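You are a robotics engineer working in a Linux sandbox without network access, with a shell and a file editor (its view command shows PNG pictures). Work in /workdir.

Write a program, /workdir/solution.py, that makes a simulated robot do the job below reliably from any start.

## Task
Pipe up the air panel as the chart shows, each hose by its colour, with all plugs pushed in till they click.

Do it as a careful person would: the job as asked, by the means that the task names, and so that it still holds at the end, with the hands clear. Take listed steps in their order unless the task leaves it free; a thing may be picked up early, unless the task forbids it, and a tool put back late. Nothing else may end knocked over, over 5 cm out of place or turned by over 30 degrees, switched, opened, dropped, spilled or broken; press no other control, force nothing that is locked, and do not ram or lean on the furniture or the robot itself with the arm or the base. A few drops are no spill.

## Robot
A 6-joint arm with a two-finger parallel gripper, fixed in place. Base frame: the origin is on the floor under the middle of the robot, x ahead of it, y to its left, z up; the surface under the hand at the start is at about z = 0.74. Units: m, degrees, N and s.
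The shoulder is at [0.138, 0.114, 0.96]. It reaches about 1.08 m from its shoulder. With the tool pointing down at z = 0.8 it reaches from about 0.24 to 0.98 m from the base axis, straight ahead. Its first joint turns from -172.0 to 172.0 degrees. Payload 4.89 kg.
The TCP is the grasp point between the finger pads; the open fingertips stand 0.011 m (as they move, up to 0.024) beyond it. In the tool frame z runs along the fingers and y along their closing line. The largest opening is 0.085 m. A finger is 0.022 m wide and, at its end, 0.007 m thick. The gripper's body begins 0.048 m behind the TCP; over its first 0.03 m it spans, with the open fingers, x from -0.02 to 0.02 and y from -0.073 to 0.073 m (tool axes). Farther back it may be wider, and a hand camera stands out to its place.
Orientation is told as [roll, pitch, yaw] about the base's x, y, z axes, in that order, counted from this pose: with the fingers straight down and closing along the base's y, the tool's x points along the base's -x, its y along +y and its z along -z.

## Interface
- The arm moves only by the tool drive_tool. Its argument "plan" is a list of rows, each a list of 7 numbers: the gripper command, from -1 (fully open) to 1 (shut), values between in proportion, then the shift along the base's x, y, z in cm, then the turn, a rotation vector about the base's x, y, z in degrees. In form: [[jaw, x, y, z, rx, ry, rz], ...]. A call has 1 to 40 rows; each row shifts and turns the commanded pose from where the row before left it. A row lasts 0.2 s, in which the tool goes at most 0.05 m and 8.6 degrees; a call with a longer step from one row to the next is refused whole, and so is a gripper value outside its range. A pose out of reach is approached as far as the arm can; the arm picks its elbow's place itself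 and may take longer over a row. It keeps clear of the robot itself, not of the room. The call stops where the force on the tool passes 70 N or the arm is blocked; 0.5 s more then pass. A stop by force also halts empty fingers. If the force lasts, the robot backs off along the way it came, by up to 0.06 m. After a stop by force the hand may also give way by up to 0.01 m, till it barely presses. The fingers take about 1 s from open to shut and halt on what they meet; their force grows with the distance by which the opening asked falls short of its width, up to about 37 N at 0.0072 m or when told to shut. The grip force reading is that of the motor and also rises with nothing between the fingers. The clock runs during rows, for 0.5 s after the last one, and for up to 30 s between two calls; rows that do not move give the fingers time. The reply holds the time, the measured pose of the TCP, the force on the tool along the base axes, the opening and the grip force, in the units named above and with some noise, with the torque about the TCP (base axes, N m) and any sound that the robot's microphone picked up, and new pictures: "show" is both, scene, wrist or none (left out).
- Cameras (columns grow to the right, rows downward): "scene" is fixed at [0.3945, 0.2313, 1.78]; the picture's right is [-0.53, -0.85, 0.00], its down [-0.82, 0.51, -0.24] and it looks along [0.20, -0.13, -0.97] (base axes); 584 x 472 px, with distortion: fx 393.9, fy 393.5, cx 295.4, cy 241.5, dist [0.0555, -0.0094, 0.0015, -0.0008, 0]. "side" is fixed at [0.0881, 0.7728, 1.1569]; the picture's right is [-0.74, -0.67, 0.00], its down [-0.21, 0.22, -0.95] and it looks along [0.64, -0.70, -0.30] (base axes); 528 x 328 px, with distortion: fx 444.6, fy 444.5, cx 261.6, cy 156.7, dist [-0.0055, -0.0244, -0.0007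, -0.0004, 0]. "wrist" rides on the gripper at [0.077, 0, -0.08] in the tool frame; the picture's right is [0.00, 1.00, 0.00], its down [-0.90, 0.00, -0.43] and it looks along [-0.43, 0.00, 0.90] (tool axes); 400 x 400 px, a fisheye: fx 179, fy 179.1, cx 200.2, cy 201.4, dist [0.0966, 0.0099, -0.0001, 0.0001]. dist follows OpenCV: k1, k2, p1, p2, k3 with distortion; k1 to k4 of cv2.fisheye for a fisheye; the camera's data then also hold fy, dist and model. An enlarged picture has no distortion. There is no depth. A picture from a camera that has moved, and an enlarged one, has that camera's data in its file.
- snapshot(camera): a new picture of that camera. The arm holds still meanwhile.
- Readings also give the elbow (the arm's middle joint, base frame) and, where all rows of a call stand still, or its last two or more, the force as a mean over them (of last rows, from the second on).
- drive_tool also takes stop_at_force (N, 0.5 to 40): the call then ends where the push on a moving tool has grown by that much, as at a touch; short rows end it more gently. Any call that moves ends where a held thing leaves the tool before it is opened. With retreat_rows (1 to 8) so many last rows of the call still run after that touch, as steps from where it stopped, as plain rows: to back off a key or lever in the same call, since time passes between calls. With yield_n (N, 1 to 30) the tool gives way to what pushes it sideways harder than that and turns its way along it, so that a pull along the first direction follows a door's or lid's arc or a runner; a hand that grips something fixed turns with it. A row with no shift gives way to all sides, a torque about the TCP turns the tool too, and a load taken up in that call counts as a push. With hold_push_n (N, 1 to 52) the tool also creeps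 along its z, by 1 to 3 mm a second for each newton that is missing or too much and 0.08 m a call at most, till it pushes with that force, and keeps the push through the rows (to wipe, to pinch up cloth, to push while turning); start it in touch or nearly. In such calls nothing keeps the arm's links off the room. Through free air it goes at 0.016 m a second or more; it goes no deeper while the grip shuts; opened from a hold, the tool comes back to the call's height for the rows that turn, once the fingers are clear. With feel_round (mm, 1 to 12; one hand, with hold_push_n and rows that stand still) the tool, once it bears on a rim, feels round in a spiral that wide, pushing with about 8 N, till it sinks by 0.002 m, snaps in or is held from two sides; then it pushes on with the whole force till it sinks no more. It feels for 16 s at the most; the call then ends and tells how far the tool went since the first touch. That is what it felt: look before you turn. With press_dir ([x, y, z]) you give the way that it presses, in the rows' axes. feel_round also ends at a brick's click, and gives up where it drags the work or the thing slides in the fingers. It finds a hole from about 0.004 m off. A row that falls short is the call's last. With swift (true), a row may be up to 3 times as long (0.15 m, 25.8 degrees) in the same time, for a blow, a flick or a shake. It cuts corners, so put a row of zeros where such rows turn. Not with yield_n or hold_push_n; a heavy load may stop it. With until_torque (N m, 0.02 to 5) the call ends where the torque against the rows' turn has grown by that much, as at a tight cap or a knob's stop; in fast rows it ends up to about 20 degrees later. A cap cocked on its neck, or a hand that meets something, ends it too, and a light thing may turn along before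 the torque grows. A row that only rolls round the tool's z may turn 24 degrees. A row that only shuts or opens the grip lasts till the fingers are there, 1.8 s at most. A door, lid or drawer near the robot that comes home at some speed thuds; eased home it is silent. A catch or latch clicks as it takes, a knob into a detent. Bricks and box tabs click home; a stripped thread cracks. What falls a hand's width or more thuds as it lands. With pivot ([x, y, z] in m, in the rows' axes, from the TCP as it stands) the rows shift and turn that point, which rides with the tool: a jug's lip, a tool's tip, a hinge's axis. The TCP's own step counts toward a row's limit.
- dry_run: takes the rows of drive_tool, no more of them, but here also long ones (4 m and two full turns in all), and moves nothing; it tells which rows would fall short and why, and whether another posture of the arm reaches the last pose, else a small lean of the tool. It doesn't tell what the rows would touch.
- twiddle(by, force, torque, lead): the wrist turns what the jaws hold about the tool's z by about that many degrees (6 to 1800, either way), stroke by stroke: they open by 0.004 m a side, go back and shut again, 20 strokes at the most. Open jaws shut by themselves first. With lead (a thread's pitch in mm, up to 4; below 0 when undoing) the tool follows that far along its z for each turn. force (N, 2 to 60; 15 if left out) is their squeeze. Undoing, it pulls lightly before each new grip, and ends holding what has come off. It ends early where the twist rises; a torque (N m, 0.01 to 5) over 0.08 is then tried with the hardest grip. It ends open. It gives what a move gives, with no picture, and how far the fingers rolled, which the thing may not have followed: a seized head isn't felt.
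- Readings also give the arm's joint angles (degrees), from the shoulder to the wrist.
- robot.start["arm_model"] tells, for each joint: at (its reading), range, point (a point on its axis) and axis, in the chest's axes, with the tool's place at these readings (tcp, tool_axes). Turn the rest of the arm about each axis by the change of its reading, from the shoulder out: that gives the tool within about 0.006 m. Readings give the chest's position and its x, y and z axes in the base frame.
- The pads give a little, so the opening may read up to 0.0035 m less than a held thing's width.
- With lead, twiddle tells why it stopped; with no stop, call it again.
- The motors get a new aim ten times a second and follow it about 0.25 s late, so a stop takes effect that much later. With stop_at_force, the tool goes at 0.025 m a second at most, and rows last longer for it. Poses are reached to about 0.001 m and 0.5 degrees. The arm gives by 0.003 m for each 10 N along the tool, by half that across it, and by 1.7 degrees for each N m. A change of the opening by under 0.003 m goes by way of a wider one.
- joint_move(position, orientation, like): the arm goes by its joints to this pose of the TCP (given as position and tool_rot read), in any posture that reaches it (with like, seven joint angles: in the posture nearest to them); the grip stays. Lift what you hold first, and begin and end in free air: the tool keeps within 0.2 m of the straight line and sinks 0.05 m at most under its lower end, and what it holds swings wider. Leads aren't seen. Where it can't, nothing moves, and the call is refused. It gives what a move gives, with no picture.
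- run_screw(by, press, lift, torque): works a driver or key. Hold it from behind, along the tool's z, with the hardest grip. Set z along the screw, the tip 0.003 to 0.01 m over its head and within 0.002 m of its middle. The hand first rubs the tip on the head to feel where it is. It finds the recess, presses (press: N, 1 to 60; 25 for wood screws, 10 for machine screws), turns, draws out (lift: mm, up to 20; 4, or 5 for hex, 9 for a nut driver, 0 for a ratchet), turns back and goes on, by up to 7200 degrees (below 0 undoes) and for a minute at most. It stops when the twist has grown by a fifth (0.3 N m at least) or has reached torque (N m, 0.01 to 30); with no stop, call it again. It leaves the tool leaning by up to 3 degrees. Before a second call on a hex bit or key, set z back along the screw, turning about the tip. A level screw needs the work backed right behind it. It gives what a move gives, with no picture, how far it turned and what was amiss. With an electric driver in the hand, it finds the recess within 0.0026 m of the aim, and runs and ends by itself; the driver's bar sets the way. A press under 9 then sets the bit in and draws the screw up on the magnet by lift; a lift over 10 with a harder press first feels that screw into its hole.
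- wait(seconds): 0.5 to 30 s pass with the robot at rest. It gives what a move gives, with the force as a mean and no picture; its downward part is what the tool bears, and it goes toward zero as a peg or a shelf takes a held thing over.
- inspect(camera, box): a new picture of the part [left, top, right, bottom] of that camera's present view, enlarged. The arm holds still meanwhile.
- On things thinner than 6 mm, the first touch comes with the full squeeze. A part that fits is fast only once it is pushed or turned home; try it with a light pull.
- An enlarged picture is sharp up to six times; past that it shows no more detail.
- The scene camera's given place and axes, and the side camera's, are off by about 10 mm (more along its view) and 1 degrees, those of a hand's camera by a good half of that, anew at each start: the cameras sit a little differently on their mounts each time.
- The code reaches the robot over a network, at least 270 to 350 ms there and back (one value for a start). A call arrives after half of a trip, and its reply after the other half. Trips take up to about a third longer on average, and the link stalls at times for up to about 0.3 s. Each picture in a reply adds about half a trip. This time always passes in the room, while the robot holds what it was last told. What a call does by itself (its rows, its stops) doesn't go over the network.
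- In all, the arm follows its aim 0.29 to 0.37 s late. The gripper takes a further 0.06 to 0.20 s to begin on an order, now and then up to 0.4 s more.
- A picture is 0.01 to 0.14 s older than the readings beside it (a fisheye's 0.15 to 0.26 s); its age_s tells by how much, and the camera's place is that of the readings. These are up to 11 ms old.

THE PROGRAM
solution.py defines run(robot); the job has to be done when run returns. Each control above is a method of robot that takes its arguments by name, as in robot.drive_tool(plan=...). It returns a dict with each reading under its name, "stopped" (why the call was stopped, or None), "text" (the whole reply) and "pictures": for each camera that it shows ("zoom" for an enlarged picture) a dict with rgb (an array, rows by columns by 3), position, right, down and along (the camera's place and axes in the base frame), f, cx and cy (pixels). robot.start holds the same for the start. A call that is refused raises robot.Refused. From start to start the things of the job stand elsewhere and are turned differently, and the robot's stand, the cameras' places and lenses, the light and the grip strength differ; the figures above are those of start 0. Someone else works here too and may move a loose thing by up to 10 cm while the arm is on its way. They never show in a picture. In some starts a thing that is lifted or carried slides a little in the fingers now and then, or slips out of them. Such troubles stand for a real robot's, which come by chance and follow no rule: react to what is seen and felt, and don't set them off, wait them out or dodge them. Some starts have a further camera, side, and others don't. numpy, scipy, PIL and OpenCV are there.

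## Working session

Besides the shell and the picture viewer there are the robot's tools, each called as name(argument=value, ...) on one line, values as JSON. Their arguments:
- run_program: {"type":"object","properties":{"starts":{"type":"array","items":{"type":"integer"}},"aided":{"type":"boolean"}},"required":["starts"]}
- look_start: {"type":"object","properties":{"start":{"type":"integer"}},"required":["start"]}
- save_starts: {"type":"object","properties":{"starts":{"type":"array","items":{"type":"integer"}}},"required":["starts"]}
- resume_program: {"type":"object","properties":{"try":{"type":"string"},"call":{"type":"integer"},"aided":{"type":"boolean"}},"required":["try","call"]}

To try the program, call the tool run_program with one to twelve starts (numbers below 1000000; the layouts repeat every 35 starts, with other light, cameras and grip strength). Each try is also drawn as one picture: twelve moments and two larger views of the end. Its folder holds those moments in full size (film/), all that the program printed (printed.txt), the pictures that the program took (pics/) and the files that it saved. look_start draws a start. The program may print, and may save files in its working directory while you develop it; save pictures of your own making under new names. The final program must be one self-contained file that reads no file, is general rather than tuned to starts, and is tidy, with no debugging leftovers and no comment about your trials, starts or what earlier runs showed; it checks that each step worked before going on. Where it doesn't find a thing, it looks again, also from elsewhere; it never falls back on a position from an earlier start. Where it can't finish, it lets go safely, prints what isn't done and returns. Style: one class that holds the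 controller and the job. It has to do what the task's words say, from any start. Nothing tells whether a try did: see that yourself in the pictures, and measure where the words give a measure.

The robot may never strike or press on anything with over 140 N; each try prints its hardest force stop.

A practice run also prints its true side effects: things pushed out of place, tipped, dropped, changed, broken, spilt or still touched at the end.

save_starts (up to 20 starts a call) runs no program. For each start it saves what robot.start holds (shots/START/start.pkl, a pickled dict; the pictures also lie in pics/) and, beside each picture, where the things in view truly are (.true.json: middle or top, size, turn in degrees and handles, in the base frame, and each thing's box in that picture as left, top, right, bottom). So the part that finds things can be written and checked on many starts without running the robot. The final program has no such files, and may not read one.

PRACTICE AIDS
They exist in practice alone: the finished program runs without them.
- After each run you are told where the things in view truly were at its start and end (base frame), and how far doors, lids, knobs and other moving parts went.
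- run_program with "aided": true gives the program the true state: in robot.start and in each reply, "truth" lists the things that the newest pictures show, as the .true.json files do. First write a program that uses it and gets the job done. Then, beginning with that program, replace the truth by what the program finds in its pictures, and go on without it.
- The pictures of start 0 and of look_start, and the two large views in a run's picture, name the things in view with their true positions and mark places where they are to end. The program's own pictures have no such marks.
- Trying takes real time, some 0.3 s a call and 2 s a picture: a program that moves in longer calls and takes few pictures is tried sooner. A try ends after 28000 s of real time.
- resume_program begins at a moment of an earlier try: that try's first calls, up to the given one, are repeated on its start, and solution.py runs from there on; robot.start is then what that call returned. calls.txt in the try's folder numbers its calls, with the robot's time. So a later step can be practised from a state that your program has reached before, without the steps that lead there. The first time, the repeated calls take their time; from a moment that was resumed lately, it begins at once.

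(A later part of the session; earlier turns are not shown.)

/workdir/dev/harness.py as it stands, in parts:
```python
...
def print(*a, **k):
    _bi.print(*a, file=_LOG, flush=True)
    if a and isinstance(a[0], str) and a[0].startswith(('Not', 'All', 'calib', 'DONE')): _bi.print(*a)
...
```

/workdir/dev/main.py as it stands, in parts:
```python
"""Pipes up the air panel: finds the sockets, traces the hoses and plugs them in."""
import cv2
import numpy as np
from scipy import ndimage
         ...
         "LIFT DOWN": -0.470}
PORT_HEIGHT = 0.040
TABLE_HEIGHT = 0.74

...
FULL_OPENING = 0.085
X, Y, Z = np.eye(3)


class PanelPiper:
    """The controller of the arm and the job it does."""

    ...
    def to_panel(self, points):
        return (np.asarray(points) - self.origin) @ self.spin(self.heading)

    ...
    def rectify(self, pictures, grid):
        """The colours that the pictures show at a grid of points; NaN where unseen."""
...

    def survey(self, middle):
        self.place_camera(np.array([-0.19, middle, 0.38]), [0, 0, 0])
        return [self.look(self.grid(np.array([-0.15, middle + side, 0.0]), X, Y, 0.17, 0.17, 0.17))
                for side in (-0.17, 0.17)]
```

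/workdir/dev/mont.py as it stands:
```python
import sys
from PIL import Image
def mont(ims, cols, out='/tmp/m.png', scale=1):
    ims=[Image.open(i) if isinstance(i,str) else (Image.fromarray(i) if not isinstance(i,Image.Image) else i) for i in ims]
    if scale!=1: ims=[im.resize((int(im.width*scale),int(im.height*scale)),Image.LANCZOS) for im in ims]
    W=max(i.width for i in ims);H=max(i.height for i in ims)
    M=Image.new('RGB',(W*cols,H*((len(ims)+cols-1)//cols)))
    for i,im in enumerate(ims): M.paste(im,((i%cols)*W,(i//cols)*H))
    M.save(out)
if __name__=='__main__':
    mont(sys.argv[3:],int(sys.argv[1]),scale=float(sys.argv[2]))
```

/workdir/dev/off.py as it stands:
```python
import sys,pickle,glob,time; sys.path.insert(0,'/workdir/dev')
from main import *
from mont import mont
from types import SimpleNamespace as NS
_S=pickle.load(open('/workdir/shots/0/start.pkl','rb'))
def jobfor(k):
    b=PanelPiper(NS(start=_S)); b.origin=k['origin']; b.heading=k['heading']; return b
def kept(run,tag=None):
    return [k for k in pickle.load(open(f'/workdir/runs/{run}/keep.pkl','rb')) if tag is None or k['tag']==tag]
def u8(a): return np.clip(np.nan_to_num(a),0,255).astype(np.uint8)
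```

View /tmp/m.png

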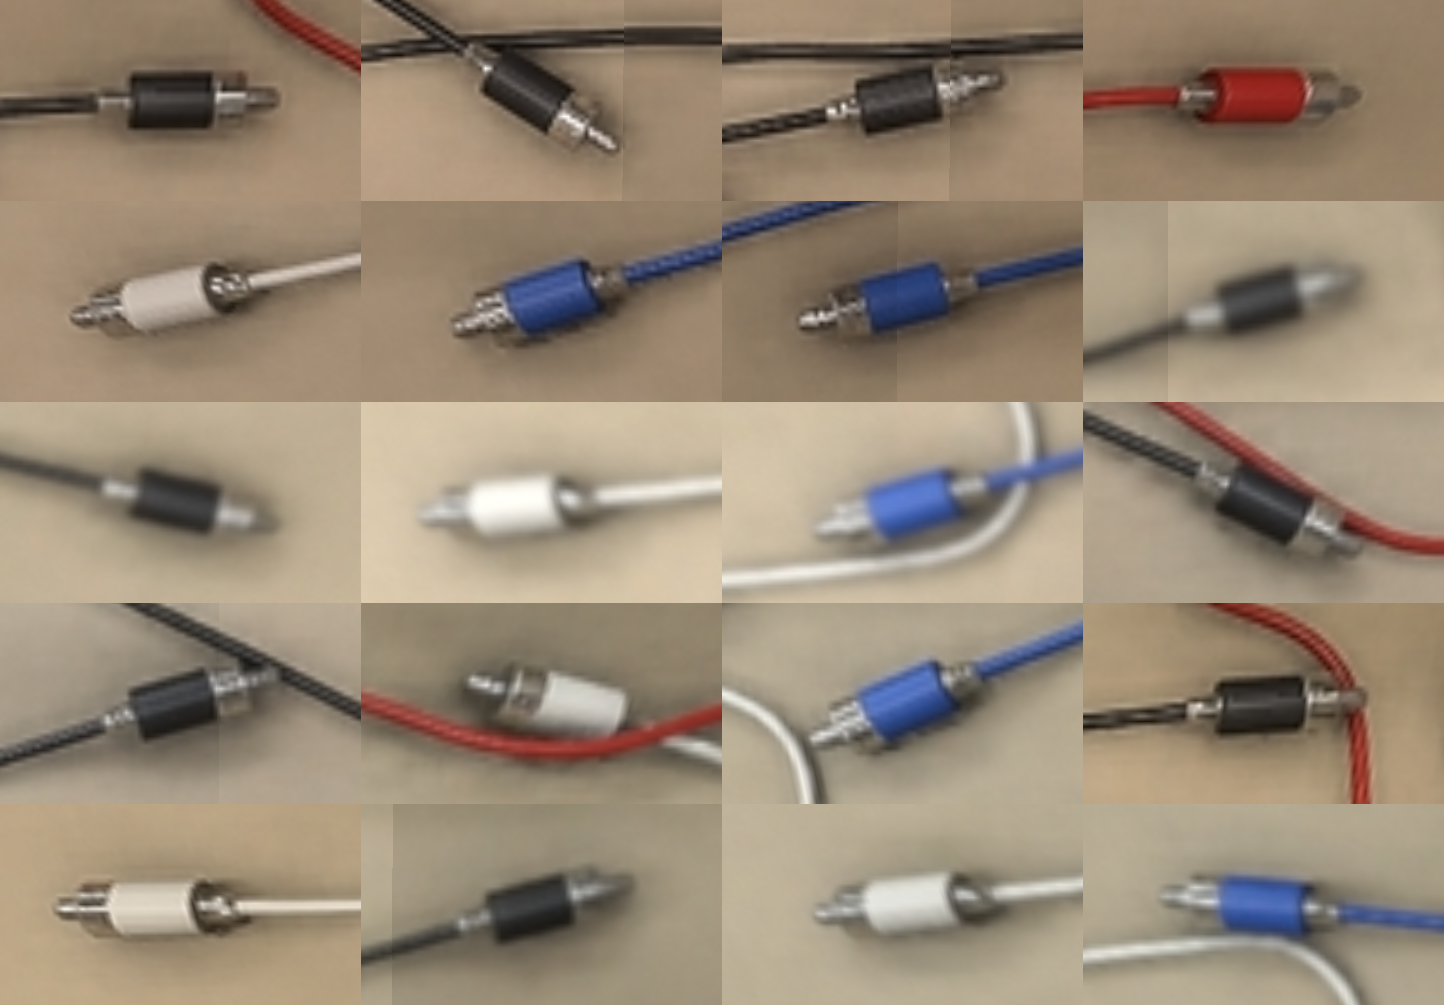

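```bash
cd /workdir/dev
python3 - <<'E'
import json,glob
print(glob.glob('/workdir/shots/0/*'), glob.glob('/workdir/shots/0/pics/*'))
d=json.load(open(glob.glob('/workdir/shots/0/pics/*scene.true.json')[0]))
print(json.dumps(d)[:2500])
E
```

```text
['/workdir/shots/0/start.pkl', '/workdir/shots/0/pics'] ['/workdir/shots/0/pics/000_wrist.true.json', '/workdir/shots/0/pics/000_scene.png', '/workdir/shots/0/pics/000_side.true.json', '/workdir/shots/0/pics/000_wrist.json', '/workdir/shots/0/pics/000_scene.json', '/workdir/shots/0/pics/000_scene.true.json', '/workdir/shots/0/pics/000_wrist.png', '/workdir/shots/0/pics/000_side.json', '/workdir/shots/0/pics/000_side.png']
{"time_s": 0.0, "things": [{"name": "black air hose", "centre": [0.699, 0.522, 0.746], "corners": [[0.738, 0.608, 0.742], [0.699, 0.619, 0.743], [0.658, 0.419, 0.747], [0.698, 0.41, 0.747]], "top_z": 0.751, "box": [105, 268, 187, 314]}, {"name": "black hose plug", "centre": [0.647, 0.402, 0.747], "size": [0.014, 0.014, 0.046], "yaw": 149.0, "tilt": 90, "foot_top_z": [0.739, 0.755], "box": [187, 280, 205, 285]}, {"name": "black hose plug", "centre": [0.702, 0.39, 0.747], "size": [0.014, 0.014, 0.046], "yaw": -9.0, "tilt": 91, "foot_top_z": [0.739, 0.755], "box": [182, 256, 197, 269]}, {"name": "black air hose", "centre": [0.685, 0.45, 0.743], "corners": [[0.717, 0.336, 0.747], [0.701, 0.544, 0.742], [0.658, 0.542, 0.742], [0.662, 0.334, 0.747]], "top_z": 0.747, "box": [136, 247, 216, 311]}, {"name": "black hose plug", "centre": [0.66, 0.313, 0.747], "size": [0.014, 0.014, 0.046], "yaw": -3.0, "tilt": 90, "foot_top_z": [0.74, 0.754], "box": [215, 255, 232, 265]}, {"name": "black hose plug", "centre": [0.717, 0.315, 0.747], "size": [0.014, 0.014, 0.046], "yaw": 7.0, "tilt": 90, "foot_top_z": [0.74, 0.754], "box":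 [204, 237, 220, 248]}, {"name": "blue air hose", "centre": [0.727, -0.117, 0.742], "corners": [[0.776, -0.2, 0.742], [0.718, 0.001, 0.747], [0.664, -0.016, 0.747], [0.739, -0.214, 0.742]], "top_z": 0.747, "box": [311, 129, 373, 193]}, {"name": "blue hose plug", "centre": [0.658, 0.003, 0.747], "size": [0.014, 0.014, 0.046], "yaw": 5.0, "tilt": 90, "foot_top_z": [0.74, 0.754], "box": [317, 193, 329, 206]}, {"name": "blue hose plug", "centre": [0.712, 0.021, 0.747], "size": [0.014, 0.014, 0.046], "yaw": -132.0, "tilt": 90, "foot_top_z": [0.74, 0.754], "box": [301, 180, 313, 193]}, {"name": "white air hose", "centre": [0.584, 0.051, 0.743], "corners": [[0.613, 0.015, 0.742], [0.598, 0.117, 0.747], [0.544, 0.106, 0.747], [0.571, 0.005, 0.742]], "top_z": 0.747, "box": [300, 215, 341, 254]}, {"name": "white hose plug", "centre": [0.539, 0.126, 0.747], "size": [0.014, 0.014, 0.046], "yaw": -41.0, "tilt": 90, "foot_top_z": [0.74, 0.754], "box": [303, 253, 315, 266]}, {"name": "white hose plug", "centre": [0.594, 0.138, 0.747], "size": [0.014, 0.014, 0.046], "yaw": -107.0, "tilt": 90, "foot_top_z": [0.74, 0.754], "box": [287, 238, 300, 251]}, {"name": "blue air hose", "centre": [0.732, -0.26, 0.743], "corners": [[0.776, -0.345, 0.742], [0.731, -0.141, 0.747], [0.677, -0.156, 0.747], [0.734, -0.356, 0.742]], "top_z": 0.747, "box": [352, 103, 415, 163]}, {"name
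```

```bash
cd /workdir/dev; python3 - <<'E'
s=open('main.py').read()
i=s.index('    def survey(self, middle):')
s=s[:i]+'''    # ------------------------------------------------------- plugs and hoses

    @staticmethod
    def ramp(values, low, high):
        return np.clip((values - low) / (high - low), 0, 1)

    def against_table(self, picture):
        """The picture as logarithms of its colours over those of the table around."""
        rgb = picture["rgb"]
        height = self.to_panel(picture["position"])[2]
        shrink = min(1.0, height / picture["f"] / 0.0022)
        small = cv2.resize(rgb, None, fx=shrink, fy=shrink, interpolation=cv2.INTER_AREA)
        padded = cv2.copyMakeBorder(small, 15, 15, 15, 15, cv2.BORDER_REFLECT)
        table = cv2.resize(cv2.medianBlur(padded, 31)[15:-15, 15:-15], rgb.shape[1::-1])
        return dict(picture, rgb=np.log((rgb + np.float32(10)) / (table + np.float32(10))))

    def colour_maps(self, pictures, centre, half_x, half_y):
        """How much each cell of a level rectangle looks like each hose colour, from 0 to 1."""
        grid = self.grid(np.asarray(centre), X, Y, half_x, half_y, CELL)
        ratios = self.rectify([self.against_table(picture) for picture in pictures], grid)
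        red, green, blue = np.moveaxis(np.nan_to_num(ratios), -1, 0)
        maps = {"red": self.ramp(red - (green + blue) / 2, 0.15, 0.6),
                "blue": self.ramp(blue - red - 0.4 * np.maximum(-blue, 0), 0.25, 0.65),
                "white": self.ramp((green + blue) / 2, 0.04, 0.18)}
        maps["black"] = (self.ramp(-(red + green + blue) / 3, 0.2, 0.7)
                         * (1 - np.maximum(maps["red"], maps["blue"])) ** 2)
        return dict(maps, corner=grid[0, 0, :2])

    @staticmethod
    def sample(maps, layer, points):
        """Values of a layer of the maps at level points."""
        cells = np.moveaxis((points - maps["corner"]) / CELL, -1, 0)
        return ndimage.map_coordinates(layer, cells, order=1)

    @staticmethod
    def direction(heading):
        return np.stack([np.cos(np.radians(heading)), np.sin(np.radians(heading))], axis=-1)

    def patch(self, maps, layer, centres, headings, along, across):
        """Values of a layer on both sides of the axis of plugs; the ranges are in millimetres."""
        ahead, aside = (0.001 * part.ravel() for part in np.meshgrid(
            np.arange(along[0], along[1] + 1, 2), np.arange(across[0], across[1] + 1, 2)))
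        ahead, aside = np.r_[ahead, ahead], np.r_[aside, -aside]
        nose, left = (self.direction(np.asarray(headings) + turn)[..., None, :] for turn in (0, 90))
        return self.sample(maps, layer, centres[..., None, :] + ahead[:, None] * nose
                           + aside[:, None] * left)

    def fit_plug(self, maps, colour, centre, headings, reach):
        """The plug that fits best near a place: a sleeve, metal at both ends, a hose behind."""
        layer = maps[colour]
        centres = self.grid(centre, X[:2], Y[:2], reach, reach, CELL).reshape(-1, 1, 2)

        def mean(along, across, layer=layer):
            return self.patch(maps, layer, centres, headings, along, across).mean(axis=-1)

        shape = (mean((-9, 9), (1, 5)) - 0.5 * mean((-8, 8), (9, 11))
                 - 0.2 * mean((-15, -13), (1, 5)) - 0.2 * mean((13, 15), (1, 5)))
        wide = ndimage.maximum_filter(layer, 7)
        score = shape + 0.15 * mean((-44, -22), (0, 0), wide)
        place, turn = np.unravel_index(np.argmax(score), score.shape)
        return Plug(colour, centres[place, 0], float(headings[turn]), float(shape[place, turn]))

    def find_plugs(self, maps, colour):
        """The plugs of a colour that lie on the table, the clearest first."""
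        blobs = ndimage.gaussian_filter(maps[colour], 0.0045 / CELL)
        peaks = (blobs == ndimage.maximum_filter(blobs, 9)) & (blobs > 0.5)
        places = np.argwhere(peaks)[np.argsort(-blobs[peaks])] * CELL + maps["corner"]
        plugs = []
        for place in places[places[:, 0] < -0.008][:12]:
            rough = self.fit_plug(maps, colour, place, np.arange(-180, 180, 10), 0.003)
            plugs.append(self.fit_plug(maps, colour, rough.centre,
                                       rough.heading + np.arange(-10, 11, 2), 0.003))
        plugs.sort(key=lambda plug: -plug.score)
        return [plug for k, plug in enumerate(plugs) if plug.score > 0.3
                and all(np.linalg.norm(plug.centre - other.centre) > 0.012 for other in plugs[:k])]
'''
s=s.replace('''import cv2
import numpy as np''','''from collections import namedtuple

import cv2
import numpy as np''')
s=s.replace('''X, Y, Z = np.eye(3)
''','''X, Y, Z = np.eye(3)
CELL = 0.001

Plug = namedtuple("Plug", "colour centre heading score")
''')
open('main.py','w').write(s)
E
cat >> off.py <<'E'
import json
def truth_plugs(s,b):
    d=json.load(open(f'/workdir/shots/{s}/pics/000_scene.true.json'))
    return [(t['name'].split()[0], b.to_panel(np.array(t['centre']))) for t in d['things'] if t['name'].endswith('plug')]
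E
cat > t13.py <<'E'
from off import *
out=[]
for s in (0,5,13,16,18,25,27,29,32,35):
    for k,cols in zip(kept(f'009_start{s}'),(('black','red'),('blue','white'))):
        b=jobfor(k); t0=time.time()
        m=b.colour_maps(k['pictures'],[-0.16,k['middle'],0.007],0.2,0.36); t1=time.time()
        T=truth_plugs(s,b)
        for c in cols:
            ps=b.find_plugs(m,c); r=[]
            for p in ps:
                ds=[t[:2]-p.centre for n,t in T if n==c]
                if ds:
                    d=min(ds,key=np.linalg.norm); r.append(f"{p.score:.2f}({d@b.direction(p.heading)*1e3:.0f},{d@b.direction(p.heading+90)*1e3:.0f})")
                else: r.append(f"{p.score:.2f} h{p.heading}")
            print(s,c,' '.join(r))
        out.append(u8(np.dstack([m['red']+m['white']+0.5*m['black'],m['white']+m['black'],m['blue']+m['white']])*255)[::-1,::-1])
print(t1-t0,time.time()-t1)
mont(out[:2]+out[8:14],2)
E
python3 t13.py
```

```text
0 black 0.85(4,0) 0.81(4,1) 0.71(3,0) 0.68(-4,-1) 0.60(94,30) 0.55(-125,4) 0.50(-31,-1) 0.48(-64,47) 0.48(-70,131) 0.46(152,-150)
0 red 0.97 h-90.0
0 blue 0.99(4,0) 0.99(4,-1) 0.99(5,-0) 0.99(6,-1) 0.58(-71,65)
0 white 0.86(1,0) 0.83(2,-0) 0.54(444,-35) 0.33(-325,-172)
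5 black 0.88(5,1) 0.86(6,2) 0.86(6,-1) 0.83(6,2) 0.49(-190,65)
5 red 0.98 h-98.0
5 blue 0.99(3,-0) 0.99(2,-1) 0.99(2,-1) 0.90(3,-1) 0.61(-33,4) 0.57(71,28)
5 white 0.81(0,-0) 0.79(-1,1) 0.48(425,-78) 0.38(-339,145) 0.37(-239,48)
13 black 0.90(3,-1) 0.88(4,-1) 0.85(3,1) 0.83(3,1) 0.48(-201,-130) 0.46(130,188)
13 red 0.97 h-94.0
13 blue 1.00(5,0) 1.00(5,0) 0.99(3,1) 0.99(4,1) 0.57(120,10)
13 white 0.80(3,-1) 0.79(2,-1) 0.52(381,-98)
16 black 0.89(5,-2) 0.89(5,-1) 0.86(5,-0) 0.75(5,-1)
16 red 0.98 h-90.0
16 blue 1.00(4,1) 0.99(2,1) 0.99(3,1) 0.98(4,1) 0.58(-129,54) 0.52(72,23) 0.52(-103,-11) 0.48(-96,-4) 0.47(75,12)
16 white 0.79(0,3) 0.76(0,3) 0.53(479,-77) 0.45(-564,-193)
18 black 0.79(4,2) 0.74(3,2) 0.74(-5,-2) 0.72(4,1) 0.50(34,7) 0.49(140,-84) 0.47(-24,-1)
18 red 0.98 h-96.0
18 blue 1.00(4,-1) 1.00(5,-1) 0.99(6,-1) 0.99(5,-2)
18 white 0.88(1,-2) 0.88(0,-1) 0.64(420,-26) 0.61(-303,-193) 0.53(-497,-183) 0.41(-173,84)
25 black 0.88(3,-1) 0.87(4,-1) 0.87(3,-0) 0.84(3,0) 0.61(-93,92) 0.59(-69,28) 0.57(95,-13)
25 red 0.99 h-90.0
25 blue 1.00(4,1) 1.00(5,2) 0.99(6,1) 0.99(5,0)
25 white 0.85(0,1) 0.85(1,1) 0.53(513,-161)
27 black 0.90(5,1) 0.90(5,1) 0.87(6,2) 0.82(6,2) 0.59(-138,41) 0.53(106,6) 0.51(75,38) 0.46(-121,188) 0.39(-236,-54)
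27 red 0.98 h-94.0
27 blue 0.99(4,-1) 0.98(4,-1) 0.98(2,-1) 0.98(3,-1)
27 white 0.85(-0,-0) 0.80(-1,-0) 0.53(419,-97) 0.44(-279,159)
29 black 0.88(2,0) 0.86(4,1) 0.86(4,3) 0.83(4,0) 0.65(-7,232) 0.55(126,-67) 0.54(-156,52)
29 red 0.96 h-78.0
29 blue 1.00(4,-2) 1.00(5,-2) 1.00(5,-1) 0.99(3,-1)
29 white 0.89(1,-2) 0.81(1,-1) 0.50(437,-129)
32 black 0.84(4,-1) 0.84(4,0) 0.81(4,1) 0.77(4,0) 0.54(238,-49) 0.48(211,116)
32 red 0.97 h-94.0
32 blue 0.99(4,1) 0.99(5,1) 0.99(5,1) 0.83(5,-0) 0.55(-34,4) 0.52(-57,-12) 0.43(-50,75)
32 white 0.89(3,0) 0.83(3,0) 0.59(368,-324) 0.58(346,-158)
35 black 0.84(6,0) 0.82(6,-0) 0.72(6,0) 0.70(5,0) 0.59(101,-2) 0.55(-126,11) 0.50(60,-39) 0.50(-33,3) 0.49(-76,130) 0.42(-80,226)
35 red 0.96 h-94.0
35 blue 1.00(5,1) 1.00(4,2) 0.99(3,2) 0.99(4,1) 0.57(-73,61)
35 white 0.86(-1,2) 0.82(0,3) 0.53(438,-64) 0.36(-323,-174)
0.28313565254211426 0.6723759174346924
```

View /tmp/m.png

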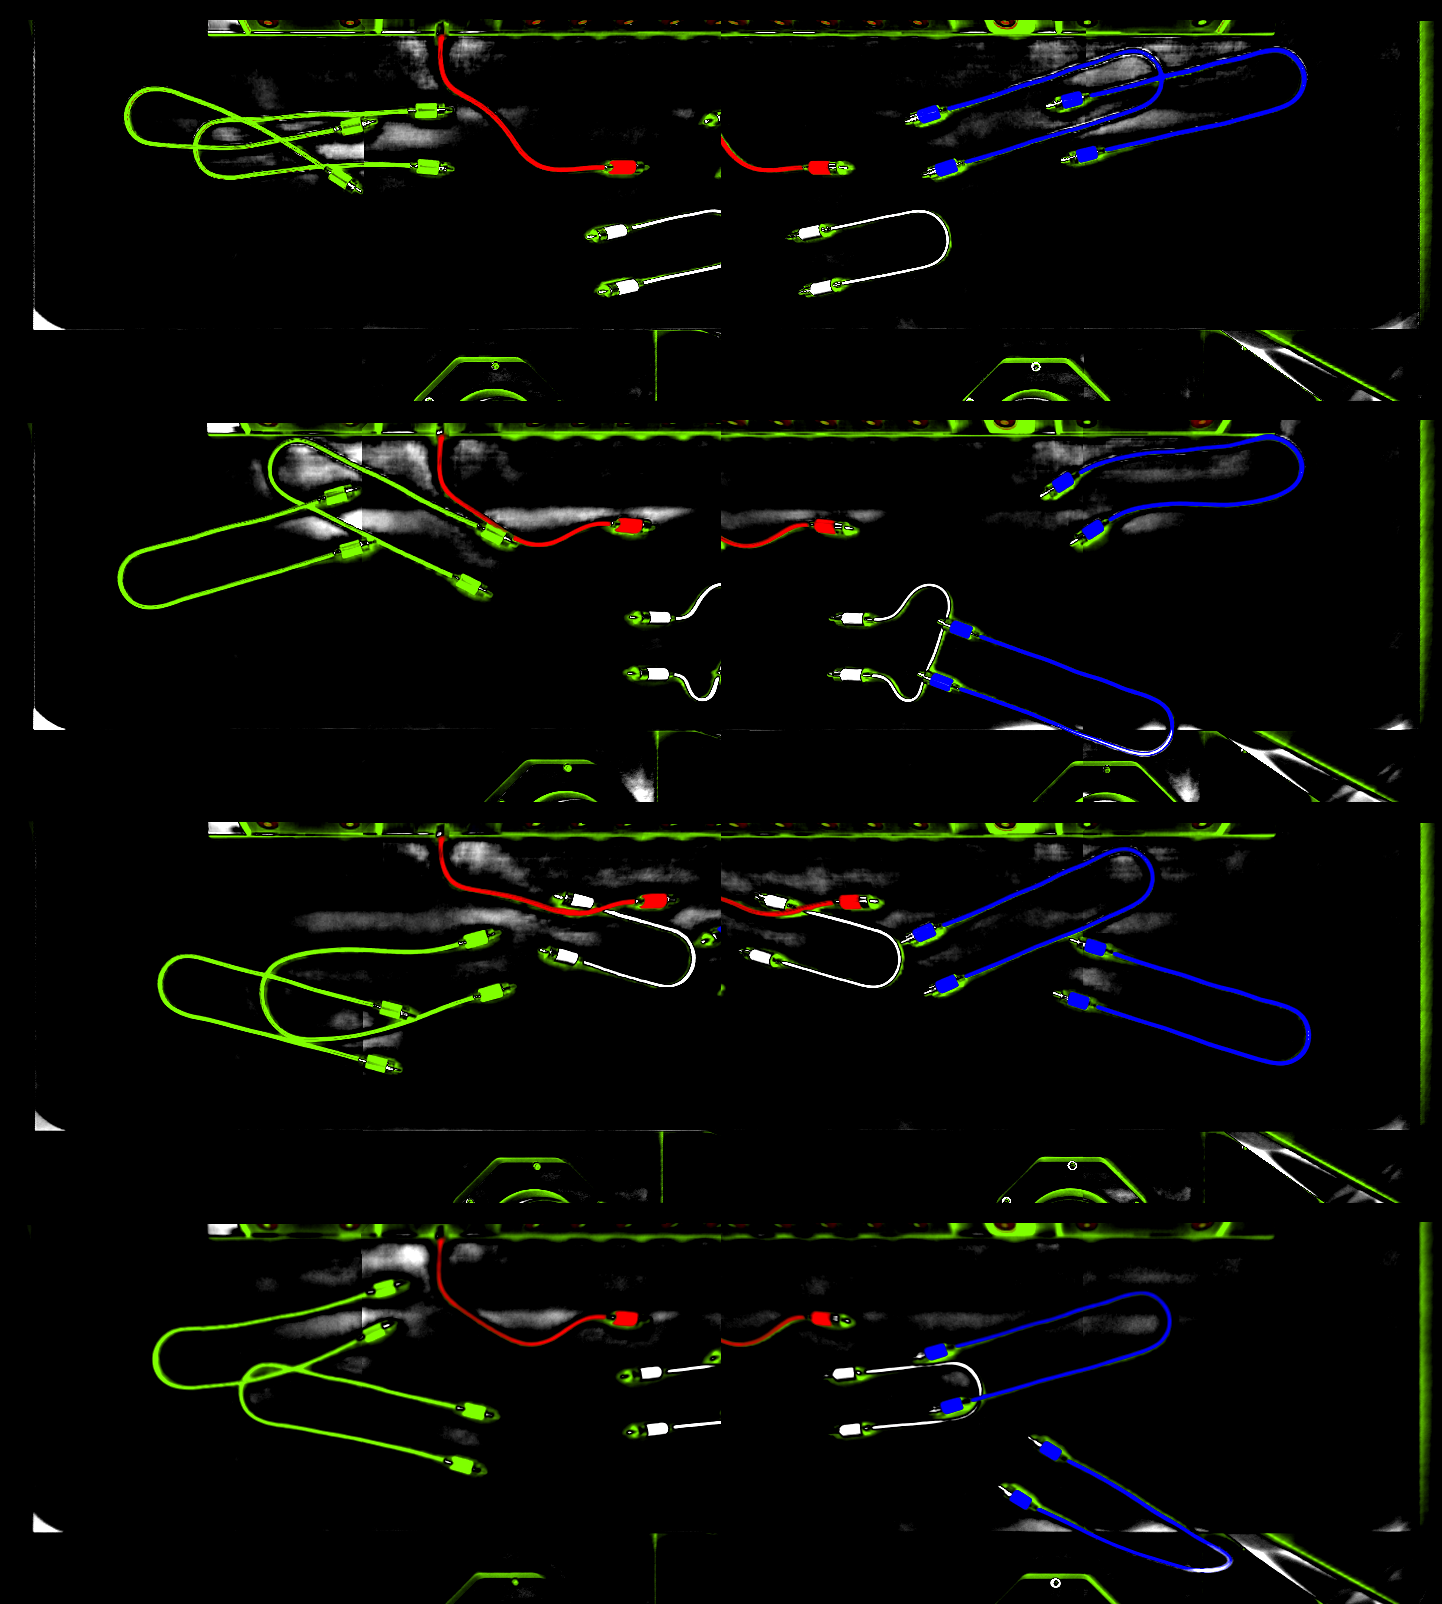

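```bash
cd /workdir/dev; cat > t14.py <<'E'
from off import *
np.set_printoptions(precision=2,suppress=True,linewidth=200)
R={}
for s in (0,5,13,16,18,25,27,29,32,35):
    for k,cols in zip(kept(f'009_start{s}'),(('black','red'),('blue','white'))):
        b=jobfor(k); c0=np.array([-0.16,k['middle'],0.007])
        m=b.colour_maps(k['pictures'],c0,0.2,0.36)
        g=b.grid(c0,X,Y,0.2,0.36,CELL); rat=np.nan_to_num(b.rectify([b.against_table(p) for p in k['pictures']],g))
        T=truth_plugs(s,b)
        for c,n in zip(cols,(4,1) if cols[0]=='black' else (4,2)):
            for p in b.find_plugs(m,c)[:n]:
                ds=[t[:2]-p.centre for nn,t in T if nn==c]
                if ds and min(ds,key=np.linalg.norm)@b.direction(p.heading)<-2e-3: continue
                for part,(al,ac) in dict(sleeve=((-7,7),(1,3)),edge=((-7,7),(5,5)),flank=((-7,7),(9,11)),collar=((14,16),(1,3)),nose=((21,25),(0,0)),ferr=((-15,-13),(0,0)),hose=((-28,-22),(0,0))).items():
                    R.setdefault((c,part),[]).append([b.patch(m,rat[...,i],p.centre,p.heading,al,ac).mean() for i in range(3)])
for k,v in R.items():
    v=np.array(v); f=np.c_[v.mean(1),v[:,1],v[:,2]-v[:,0]]
    print(k,'lum',np.percentile(f[:,0],[0,50,100]),'g',np.percentile(f[:,1],[0,50,100]),'b-r',np.percentile(f[:,2],[0,50,100]))
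E
python3 t14.py
```

```text
('black', 'sleeve') lum [-0.99 -0.86 -0.69] g [-1.02 -0.89 -0.71] b-r [0.19 0.21 0.25]
('black', 'edge') lum [-1.31 -1.13 -0.81] g [-1.32 -1.15 -0.82] b-r [0.03 0.09 0.14]
('black', 'flank') lum [-0.37 -0.18 -0.04] g [-0.43 -0.18 -0.01] b-r [-0.13  0.01  0.04]
('black', 'collar') lum [-0.41 -0.22 -0.01] g [-0.42 -0.23 -0.02] b-r [0.05 0.12 0.16]
('black', 'nose') lum [-0.6  -0.4  -0.14] g [-0.61 -0.41 -0.15] b-r [-0.08  0.06  0.14]
('black', 'ferr') lum [-0.83 -0.01  0.34] g [-0.82 -0.04  0.34] b-r [-0.06  0.16  0.24]
('black', 'hose') lum [-1.45 -0.67 -0.15] g [-1.42 -0.68 -0.16] b-r [-0.25  0.07  0.2 ]
('red', 'sleeve') lum [-0.72 -0.58 -0.51] g [-1.07 -0.93 -0.86] b-r [-1.   -0.93 -0.89]
('red', 'edge') lum [-0.8  -0.73 -0.59] g [-1.11 -1.03 -0.87] b-r [-0.99 -0.9  -0.8 ]
('red', 'flank') lum [-0.28 -0.21 -0.18] g [-0.29 -0.22 -0.2 ] b-r [-0.04 -0.02 -0.01]
('red', 'collar') lum [-0.33 -0.22 -0.05] g [-0.36 -0.24 -0.08] b-r [0.03 0.07 0.1 ]
('red', 'nose') lum [-0.4  -0.29 -0.16] g [-0.41 -0.29 -0.16] b-r [0.02 0.05 0.08]
('red', 'ferr') lum [-0.5  -0.18  0.05] g [-0.53 -0.19  0.03] b-r [0.03 0.12 0.2 ]
('red', 'hose') lum [-0.61 -0.45 -0.36] g [-0.88 -0.67 -0.48] b-r [-0.78 -0.58 -0.32]
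('blue', 'sleeve') lum [-0.44 -0.36 -0.29] g [-0.51 -0.43 -0.37] b-r [0.98 1.07 1.16]
('blue', 'edge') lum [-0.66 -0.58 -0.51] g [-0.75 -0.67 -0.58] b-r [0.89 1.06 1.18]
('blue', 'flank') lum [-0.4  -0.2  -0.09] g [-0.43 -0.21 -0.09] b-r [-0.04  0.02  0.22]
('blue', 'collar') lum [-0.31 -0.11  0.04] g [-0.31 -0.13  0.02] b-r [0.06 0.14 0.19]
('blue', 'nose') lum [-0.33  0.1   0.37] g [-0.33  0.08  0.36] b-r [0.04 0.14 0.23]
('blue', 'ferr') lum [-0.74 -0.2   0.2 ] g [-0.74 -0.21  0.17] b-r [-0.03  0.1   0.23]
('blue', 'hose') lum [-0.71 -0.41 -0.09] g [-0.8  -0.5  -0.12] b-r [0.16 0.8  1.01]
('white', 'sleeve') lum [0.18 0.25 0.36] g [0.17 0.24 0.35] b-r [0.16 0.17 0.2 ]
('white', 'edge') lum [0.06 0.1  0.13] g [0.05 0.09 0.12] b-r [0.12 0.14 0.15]
('white', 'flank') lum [-0.37 -0.19 -0.15] g [-0.37 -0.19 -0.15] b-r [-0.11  0.    0.02]
('white', 'collar') lum [-0.29 -0.2  -0.07] g [-0.31 -0.21 -0.07] b-r [0.1  0.12 0.16]
('white', 'nose') lum [-0.28 -0.08  0.07] g [-0.29 -0.09  0.05] b-r [0.02 0.06 0.14]
('white', 'ferr') lum [-0.2  -0.03  0.17] g [-0.22 -0.05  0.16] b-r [0.13 0.17 0.21]
('white', 'hose') lum [-0.4   0.15  0.26] g [-0.56  0.14  0.24] b-r [-0.35  0.15  0.19]
```

```bash
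cd /workdir/dev; python3 - <<'E'
s=open('main.py').read()
a=s.index('        maps = {"red"'); b=s.index('        return dict(maps, corner')
s=s[:a]+'''        maps = {"red": self.ramp(red - (green + blue) / 2, 0.15, 0.6),
                "blue": self.ramp(blue - red, 0.3, 0.75)}
        plain = (1 - np.maximum(maps["red"], maps["blue"])) ** 2
        maps["white"] = plain * self.ramp(green, -0.05, 0.1) * self.ramp(blue - red, 0.04, 0.11)
        maps["black"] = plain * self.ramp(-(red + green + blue) / 3, 0.3, 0.8)
'''+s[b:]
s=s.replace('''        wide = ndimage.maximum_filter(layer, 7)
        score = shape + 0.15 * mean((-44, -22), (0, 0), wide)
''','''        wide = ndimage.maximum_filter(layer, 5)
        score = shape + 0.15 * (mean((-28, -22), (0, 0), wide) + mean((-42, -30), (0, 0), wide))
''')
open('main.py','w').write(s)
E
python3 t13.py
```

```text
0 black 0.89(4,0) 0.81(4,1) 0.70(3,0) 0.68(3,2) 0.54(95,31) 0.51(-125,4) 0.47(-31,2) 0.46(-66,134) 0.45(-64,47)
0 red 0.97 h-90.0
0 blue 1.00(5,-1) 1.00(4,0) 0.99(6,-1) 0.99(6,-1) 0.55(-70,66)
0 white 0.90(1,0) 0.88(2,0)
5 black 0.91(5,1) 0.87(5,1) 0.86(6,2) 0.81(6,-0)
5 red 0.97 h-96.0
5 blue 0.99(2,-1) 0.99(3,-0) 0.99(2,-1) 0.90(3,-1) 0.58(-33,4) 0.55(71,28)
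5 white 0.87(0,-0) 0.85(-1,1)
13 black 0.93(3,-1) 0.89(4,-1) 0.86(3,1) 0.75(3,1)
13 red 0.97 h-92.0
13 blue 1.00(5,0) 0.99(5,0) 0.99(3,1) 0.99(4,1) 0.55(120,10)
13 white 0.85(3,-1) 0.83(2,-1) 0.38(384,-8)
16 black 0.93(5,0) 0.91(4,-1) 0.89(5,-0) 0.74(5,-1)
16 red 0.98 h-90.0
16 blue 1.00(4,1) 1.00(3,1) 0.99(2,1) 0.98(5,1) 0.57(-129,54) 0.51(75,9) 0.50(-103,-11) 0.47(-96,-4) 0.46(76,11)
16 white 0.85(0,3) 0.82(0,3) 0.36(478,31)
18 black 0.85(3,2) 0.79(3,2) 0.75(5,2) 0.70(4,1) 0.46(32,9)
18 red 0.97 h-94.0
18 blue 1.00(4,-1) 1.00(5,-1) 0.99(5,-2) 0.99(6,-1)
18 white 0.92(0,-1) 0.91(1,-2)
25 black 0.94(3,0) 0.91(3,0) 0.89(3,-2) 0.87(4,-1) 0.57(-71,33) 0.53(-91,95)
25 red 0.99 h-90.0
25 blue 1.00(5,0) 0.99(5,2) 0.99(6,1) 0.99(4,1)
25 white 0.91(1,1) 0.88(0,1) 0.36(530,-25)
27 black 0.96(5,1) 0.94(4,1) 0.87(6,1) 0.78(6,2) 0.49(-138,36) 0.44(107,3) 0.42(75,38)
27 red 0.98 h-92.0
27 blue 0.98(4,-1) 0.98(3,-1) 0.98(2,-2) 0.98(4,-1)
27 white 0.91(-0,-0) 0.87(-1,-0)
29 black 0.91(2,0) 0.89(3,1) 0.86(3,3) 0.86(3,1) 0.59(-7,232) 0.52(-126,67) 0.49(-156,52)
29 red 0.96 h-78.0
29 blue 1.00(4,-2) 1.00(4,-2) 1.00(4,-2) 1.00(4,-3)
29 white 0.93(1,-2) 0.88(1,-1) 0.38(446,21)
32 black 0.87(4,0) 0.82(3,-0) 0.80(4,-1) 0.75(4,-0)
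32 red 0.97 h-94.0
32 blue 0.99(4,1) 0.99(5,1) 0.98(6,-0) 0.83(6,-1) 0.52(-35,5) 0.50(-56,-12) 0.37(-35,-84)
32 white 0.94(3,0) 0.91(3,0)
35 black 0.88(5,-1) 0.86(5,0) 0.70(6,0) 0.68(5,-0) 0.51(101,3) 0.46(-80,-11) 0.45(110,55) 0.45(-30,18) 0.42(-65,136)
35 red 0.96 h-92.0
35 blue 1.00(3,2) 0.99(3,1) 0.99(5,1) 0.99(4,0) 0.52(-70,64)
35 white 0.89(-1,2) 0.87(0,3)
0.22019362449645996 0.35251903533935547
```

```bash
cd /workdir/dev; python3 - <<'E'
s=open('main.py').read()
a=s.index('    def patch(self'); 
s=s[:a]+'''    def patch(self, maps, layer, centres, headings, along, across):
        """Values of a layer on a rectangle that rides with a plug; its ranges are in millimetres."""
        ahead, aside = (0.001 * part.ravel() for part in np.meshgrid(
            np.arange(along[0], along[1] + 1, 2), np.arange(across[0], across[1] + 1, 2)))
        nose, left = (self.direction(np.asarray(headings) + turn)[..., None, :] for turn in (0, 90))
        return self.sample(maps, layer, centres[..., None, :] + ahead[:, None] * nose
                           + aside[:, None] * left)

    def fit_plug(self, maps, colour, centre, headings, reach):
        """The plug that fits best near a place: a sleeve, metal at both ends, a hose behind."""
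        centres = self.grid(centre, X[:2], Y[:2], reach, reach, CELL).reshape(-1, 1, 2)

        def mean(along, across, layer=maps[colour]):
            return self.patch(maps, layer, centres, headings, along, across).mean(axis=-1)

        sleeve = np.array([mean(along, across) for along in ((-8, -4), (-2, 2), (4, 8))
                           for across in ((-5, -3), (3, 5))])
        around = (mean((-8, 8), (-11, -9)) + mean((-8, 8), (9, 11))
                  + mean((-15, -13), (-5, 5)) + mean((13, 15), (-5, 5)))
        shape = (sleeve.mean(axis=0) + sleeve.min(axis=0)) / 2 - around / 4
        wide = ndimage.maximum_filter(maps[colour], 5)
        score = shape + 0.15 * (mean((-28, -22), (0, 0), wide) + mean((-42, -30), (0, 0), wide))
        place, turn = np.unravel_index(np.argmax(score), score.shape)
        return Plug(colour, centres[place, 0], float(headings[turn]), float(shape[place, turn]))

    def find_plugs(self, maps, colour):
        """The plugs of a colour that lie on the table, the clearest first."""
        blobs = ndimage.gaussian_filter(maps[colour], 0.0045 / CELL)
        peaks = (blobs == ndimage.maximum_filter(blobs, 9)) & (blobs > 0.45)
        places = np.argwhere(peaks)[np.argsort(-blobs[peaks])] * CELL + maps["corner"]
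        plugs = []
        for place in places[places[:, 0] < -0.008][:16]:
            rough = self.fit_plug(maps, colour, place, np.arange(-180, 180, 10), 0.004)
            plugs.append(self.fit_plug(maps, colour, rough.centre,
                                       rough.heading + np.arange(-10, 11, 2), 0.002))
        plugs.sort(key=lambda plug: -plug.score)
        return [plug for k, plug in enumerate(plugs) if plug.score > 0.3
                and all(np.linalg.norm(plug.centre - other.centre) > 0.012 for other in plugs[:k])]

    def trace(self, maps, colour, plugs, first):
        """Follows the hose from one of the plugs.

        Gives, for each plug, the cost of the best way of the hose's length
        that ends there, and by how many degrees that way turns in all.
        """
        hidden = np.max([maps[other] for other in HOSE_LENGTH if other != colour], axis=0)
        shown = ndimage.gaussian_filter(np.maximum(maps[colour], 0.5 * hidden), 0.001 / CELL)
        costs = (1 - shown / np.maximum(ndimage.maximum_filter(shown, 5), 0.6)) ** 2
        noses = np.array([plug.heading for plug in plugs])
        tails = np.array([plug.centre for plug in plugs]) - TAIL * self.direction(noses)
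        bends, step = np.array([0, -5, 5, -11, 11, -20, 20, -32, 32]), 0.004
        places, headings, total = tails[[first]], noses[[first]] + 180.0, np.zeros(1)
        best, turning = np.full(len(plugs), 40.0), np.zeros(len(plugs))
        self.dbg = [0] * len(plugs); hist = []  #DEV
        for travelled in np.arange(step, 1.1 * HOSE_LENGTH[colour], step):
            headings = (headings[:, None] + bends).ravel()
            places = np.repeat(places, len(bends), axis=0) + step * self.direction(headings)
            total = ((total[:, None] + (bends / 25) ** 2).ravel()
                     + 2 * (1 - self.sample(maps, 1 - costs, places)))
            order = np.argsort(total)
            cells = np.c_[places // 0.002, headings % 360 // 8] @ [1e5, 1e2, 1]
            keep = order[np.sort(np.unique(cells[order], return_index=True)[1])[:2500]]
            places, headings, total = places[keep], headings[keep], total[keep]
            hist.append((places, keep // len(bends)))  #DEV
            ending = (total[:, None] + ((travelled - HOSE_LENGTH[colour]) / 0.015) ** 2
                      + np.linalg.norm(places[:, None] - tails, axis=-1) / 0.003
                      + 3 * (1 - np.cos(np.radians(headings[:, None] - noses))))
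            better = ending.min(axis=0) < best
            best[better] = ending.min(axis=0)[better]
            turning[better] = headings[ending.argmin(axis=0)][better] - noses[first] - 180
            for j in np.nonzero(better)[0]:  #DEV
                i = ending[:, j].argmin(); path = []  #DEV
                for pl, par in hist[::-1]: path.append(pl[i]); i = par[i]  #DEV
                self.dbg[j] = np.array(path)  #DEV
        return best, turning
'''
s=s.replace('''PORT_HEIGHT = 0.040
''','''HOSE_LENGTH = {"red": 0.25, "black": 0.44, "blue": 0.44, "white": 0.24}
TAIL = 0.019
PORT_HEIGHT = 0.040
''')
open('main.py','w').write(s)
E
python3 t13.py | grep -v red
cat > t15.py <<'E'
from off import *
np.set_printoptions(precision=1,suppress=True,linewidth=200)
for s in (0,5,13,16,18,25,27,29,32,35):
    for k,cols in zip(kept(f'009_start{s}'),(('black',),('blue','white'))):
        b=jobfor(k)
        m=b.colour_maps(k['pictures'],[-0.16,k['middle'],0.007],0.2,0.36)
        T=truth_plugs(s,b)
        for c in cols:
            tp=[t for n,t in T if n==c]; ps=b.find_plugs(m,c)[:len(tp)]
            ps=[min(ps,key=lambda p:np.linalg.norm(p.centre-t[:2])) for t in tp]
            t0=time.time(); C=[];L=[]
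            for i in range(len(ps)-1):
                cost,turn=b.trace(m,c,ps,i); C.append(cost)
                if i%2==0: L.append((len(b.dbg[i+1])*4,turn[i+1]))
            print(s,c,[round(float(v),1) for v in ([C[0][1]+C[2][3],C[0][2]+C[1][3],C[0][3]+C[1][2]] if len(ps)==4 else [C[0][1]])],np.array(L).ravel(),round(time.time()-t0,1))
E
python3 t15.py
```

```text
0 black 0.94(4,-1) 0.91(4,0) 0.81(3,0) 0.75(4,0) 0.50(-90,119) 0.48(92,21) 0.48(-128,-5) 0.38(-34,8)
0 blue 1.00(6,-1) 1.00(6,-1) 1.00(4,-1) 1.00(5,-1) 0.55(-68,67)
0 white 0.86(2,-0) 0.80(2,-0)
5 black 0.92(6,1) 0.91(6,-0) 0.90(5,-0) 0.85(6,1)
5 blue 1.00(3,-0) 1.00(2,-1) 1.00(2,-1) 0.89(3,-1) 0.48(-82,-9)
5 white 0.81(0,-0) 0.77(-1,1)
13 black 0.95(5,-0) 0.95(4,-1) 0.93(5,-0) 0.88(4,-1)
13 blue 1.00(4,1) 1.00(3,1) 1.00(6,0) 0.98(4,1) 0.31(-126,6)
13 white 0.78(4,-1) 0.75(2,-1)
16 black 0.95(5,-1) 0.94(5,-1) 0.94(5,-1) 0.93(4,-2)
16 blue 1.00(4,1) 1.00(3,1) 1.00(2,1) 0.98(5,1) 0.50(73,13) 0.47(-102,-25) 0.47(-93,-35) 0.38(66,30) 0.37(-128,60)
16 white 0.77(0,3) 0.69(-1,3)
18 black 0.89(5,1) 0.85(4,1) 0.70(6,1) 0.67(2,0) 0.36(17,18)
18 blue 1.00(4,-1) 1.00(5,-1) 1.00(5,-2) 1.00(6,-1)
18 white 0.89(2,-2) 0.84(1,-1)
25 black 0.98(4,-1) 0.96(4,-1) 0.93(3,-0) 0.91(3,0) 0.47(-89,98) 0.33(-75,5)
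25 blue 1.00(5,1) 1.00(6,1) 1.00(4,-0) 1.00(5,2)
25 white 0.88(1,1) 0.82(0,1)
27 black 0.98(5,1) 0.97(6,2) 0.93(6,0) 0.73(5,1) 0.40(-101,-40) 0.33(76,31)
27 blue 0.99(3,-2) 0.99(3,-1) 0.99(4,-1) 0.97(2,-2)
27 white 0.88(-0,-0) 0.80(-1,0)
29 black 0.94(2,1) 0.94(4,3) 0.93(4,1) 0.89(4,1) 0.50(-165,30) 0.38(131,-49) 0.34(-31,-231)
29 blue 1.00(5,-1) 1.00(5,-2) 1.00(4,-2) 1.00(4,-2)
29 white 0.93(1,-2) 0.81(2,-1)
32 black 0.93(4,0) 0.86(4,-1) 0.85(5,-1) 0.77(3,-0) 0.37(245,2)
32 blue 1.00(5,-0) 0.99(4,1) 0.99(5,-0) 0.85(5,-0) 0.50(-68,61) 0.44(-58,-12)
32 white 0.93(3,0) 0.89(3,0)
35 black 0.96(6,0) 0.93(6,-2) 0.81(6,-1) 0.70(6,0) 0.46(-90,121) 0.45(-129,-3) 0.44(96,10) 0.41(-35,10)
35 blue 1.00(5,1) 1.00(4,0) 1.00(4,1) 1.00(3,1) 0.55(-69,66)
35 white 0.85(-1,2) 0.79(0,3)
0.31295299530029297 0.7127854824066162
0 black [15.1, 46.2, 41.4] [ 452.  223.  456. -175.] 4.3
0 blue [12.5, 76.8, 76.8] [460. 180. 452. 181.] 4.1
0 white [7.7] [260. 179.] 0.7
5 black [15.8, 66.5, 80.0] [ 452. -182.  456. -181.] 5.0
5 blue [14.1, 50.6, 51.9] [460. 176. 456. 173.] 4.8
5 white [12.4] [260. 179.] 0.8
13 black [13.6, 80.0, 80.0] [ 440. -183.  456. -175.] 4.4
13 blue [14.9, 67.4, 76.7] [456. 182. 464. 175.] 4.7
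13 white [6.6] [256. 183.] 0.8
16 black [13.8, 72.7, 80.0] [ 456. -182.  456. -180.] 4.0
16 blue [15.4, 53.9, 46.9] [460. 176. 464. 177.] 4.5
16 white [8.7] [260. 176.] 0.8
18 black [15.7, 80.0, 80.0] [ 456. -175.  456. -175.] 4.9
18 blue [12.1, 80.0, 80.0] [460. 176. 452. 172.] 4.6
18 white [19.0] [252. 184.] 0.9
25 black [11.9, 68.6, 58.0] [ 452. -180.  460. -173.] 4.4
25 blue [12.4, 80.0, 80.0] [456. 171. 460. 181.] 3.9
25 white [9.8] [260. 181.] 0.6
27 black [15.0, 66.3, 65.9] [ 456. -182.  456. -183.] 3.6
27 blue [23.8, 78.2, 80.0] [400. 187. 456. 176.] 4.7
27 white [14.4] [256. 178.] 0.6
29 black [14.6, 15.9, 20.6] [ 460. -177.  460. -169.] 4.6
29 blue [12.6, 76.9, 80.0] [456. 189. 460. 175.] 4.3
29 white [7.2] [260. 181.] 0.7
32 black [24.5, 80.0, 80.0] [ 456. -178.  456. -174.] 4.4
32 blue [13.1, 73.3, 74.8] [456. 176. 460. 178.] 3.6
32 white [6.9] [252. 178.] 0.6
35 black [14.2, 45.2, 43.3] [ 452.  222.  456. -177.] 3.5
35 blue [11.9, 77.9, 77.0] [460. 176. 456. 175.] 4.1
35 white [8.6] [260. 179.] 0.7
```

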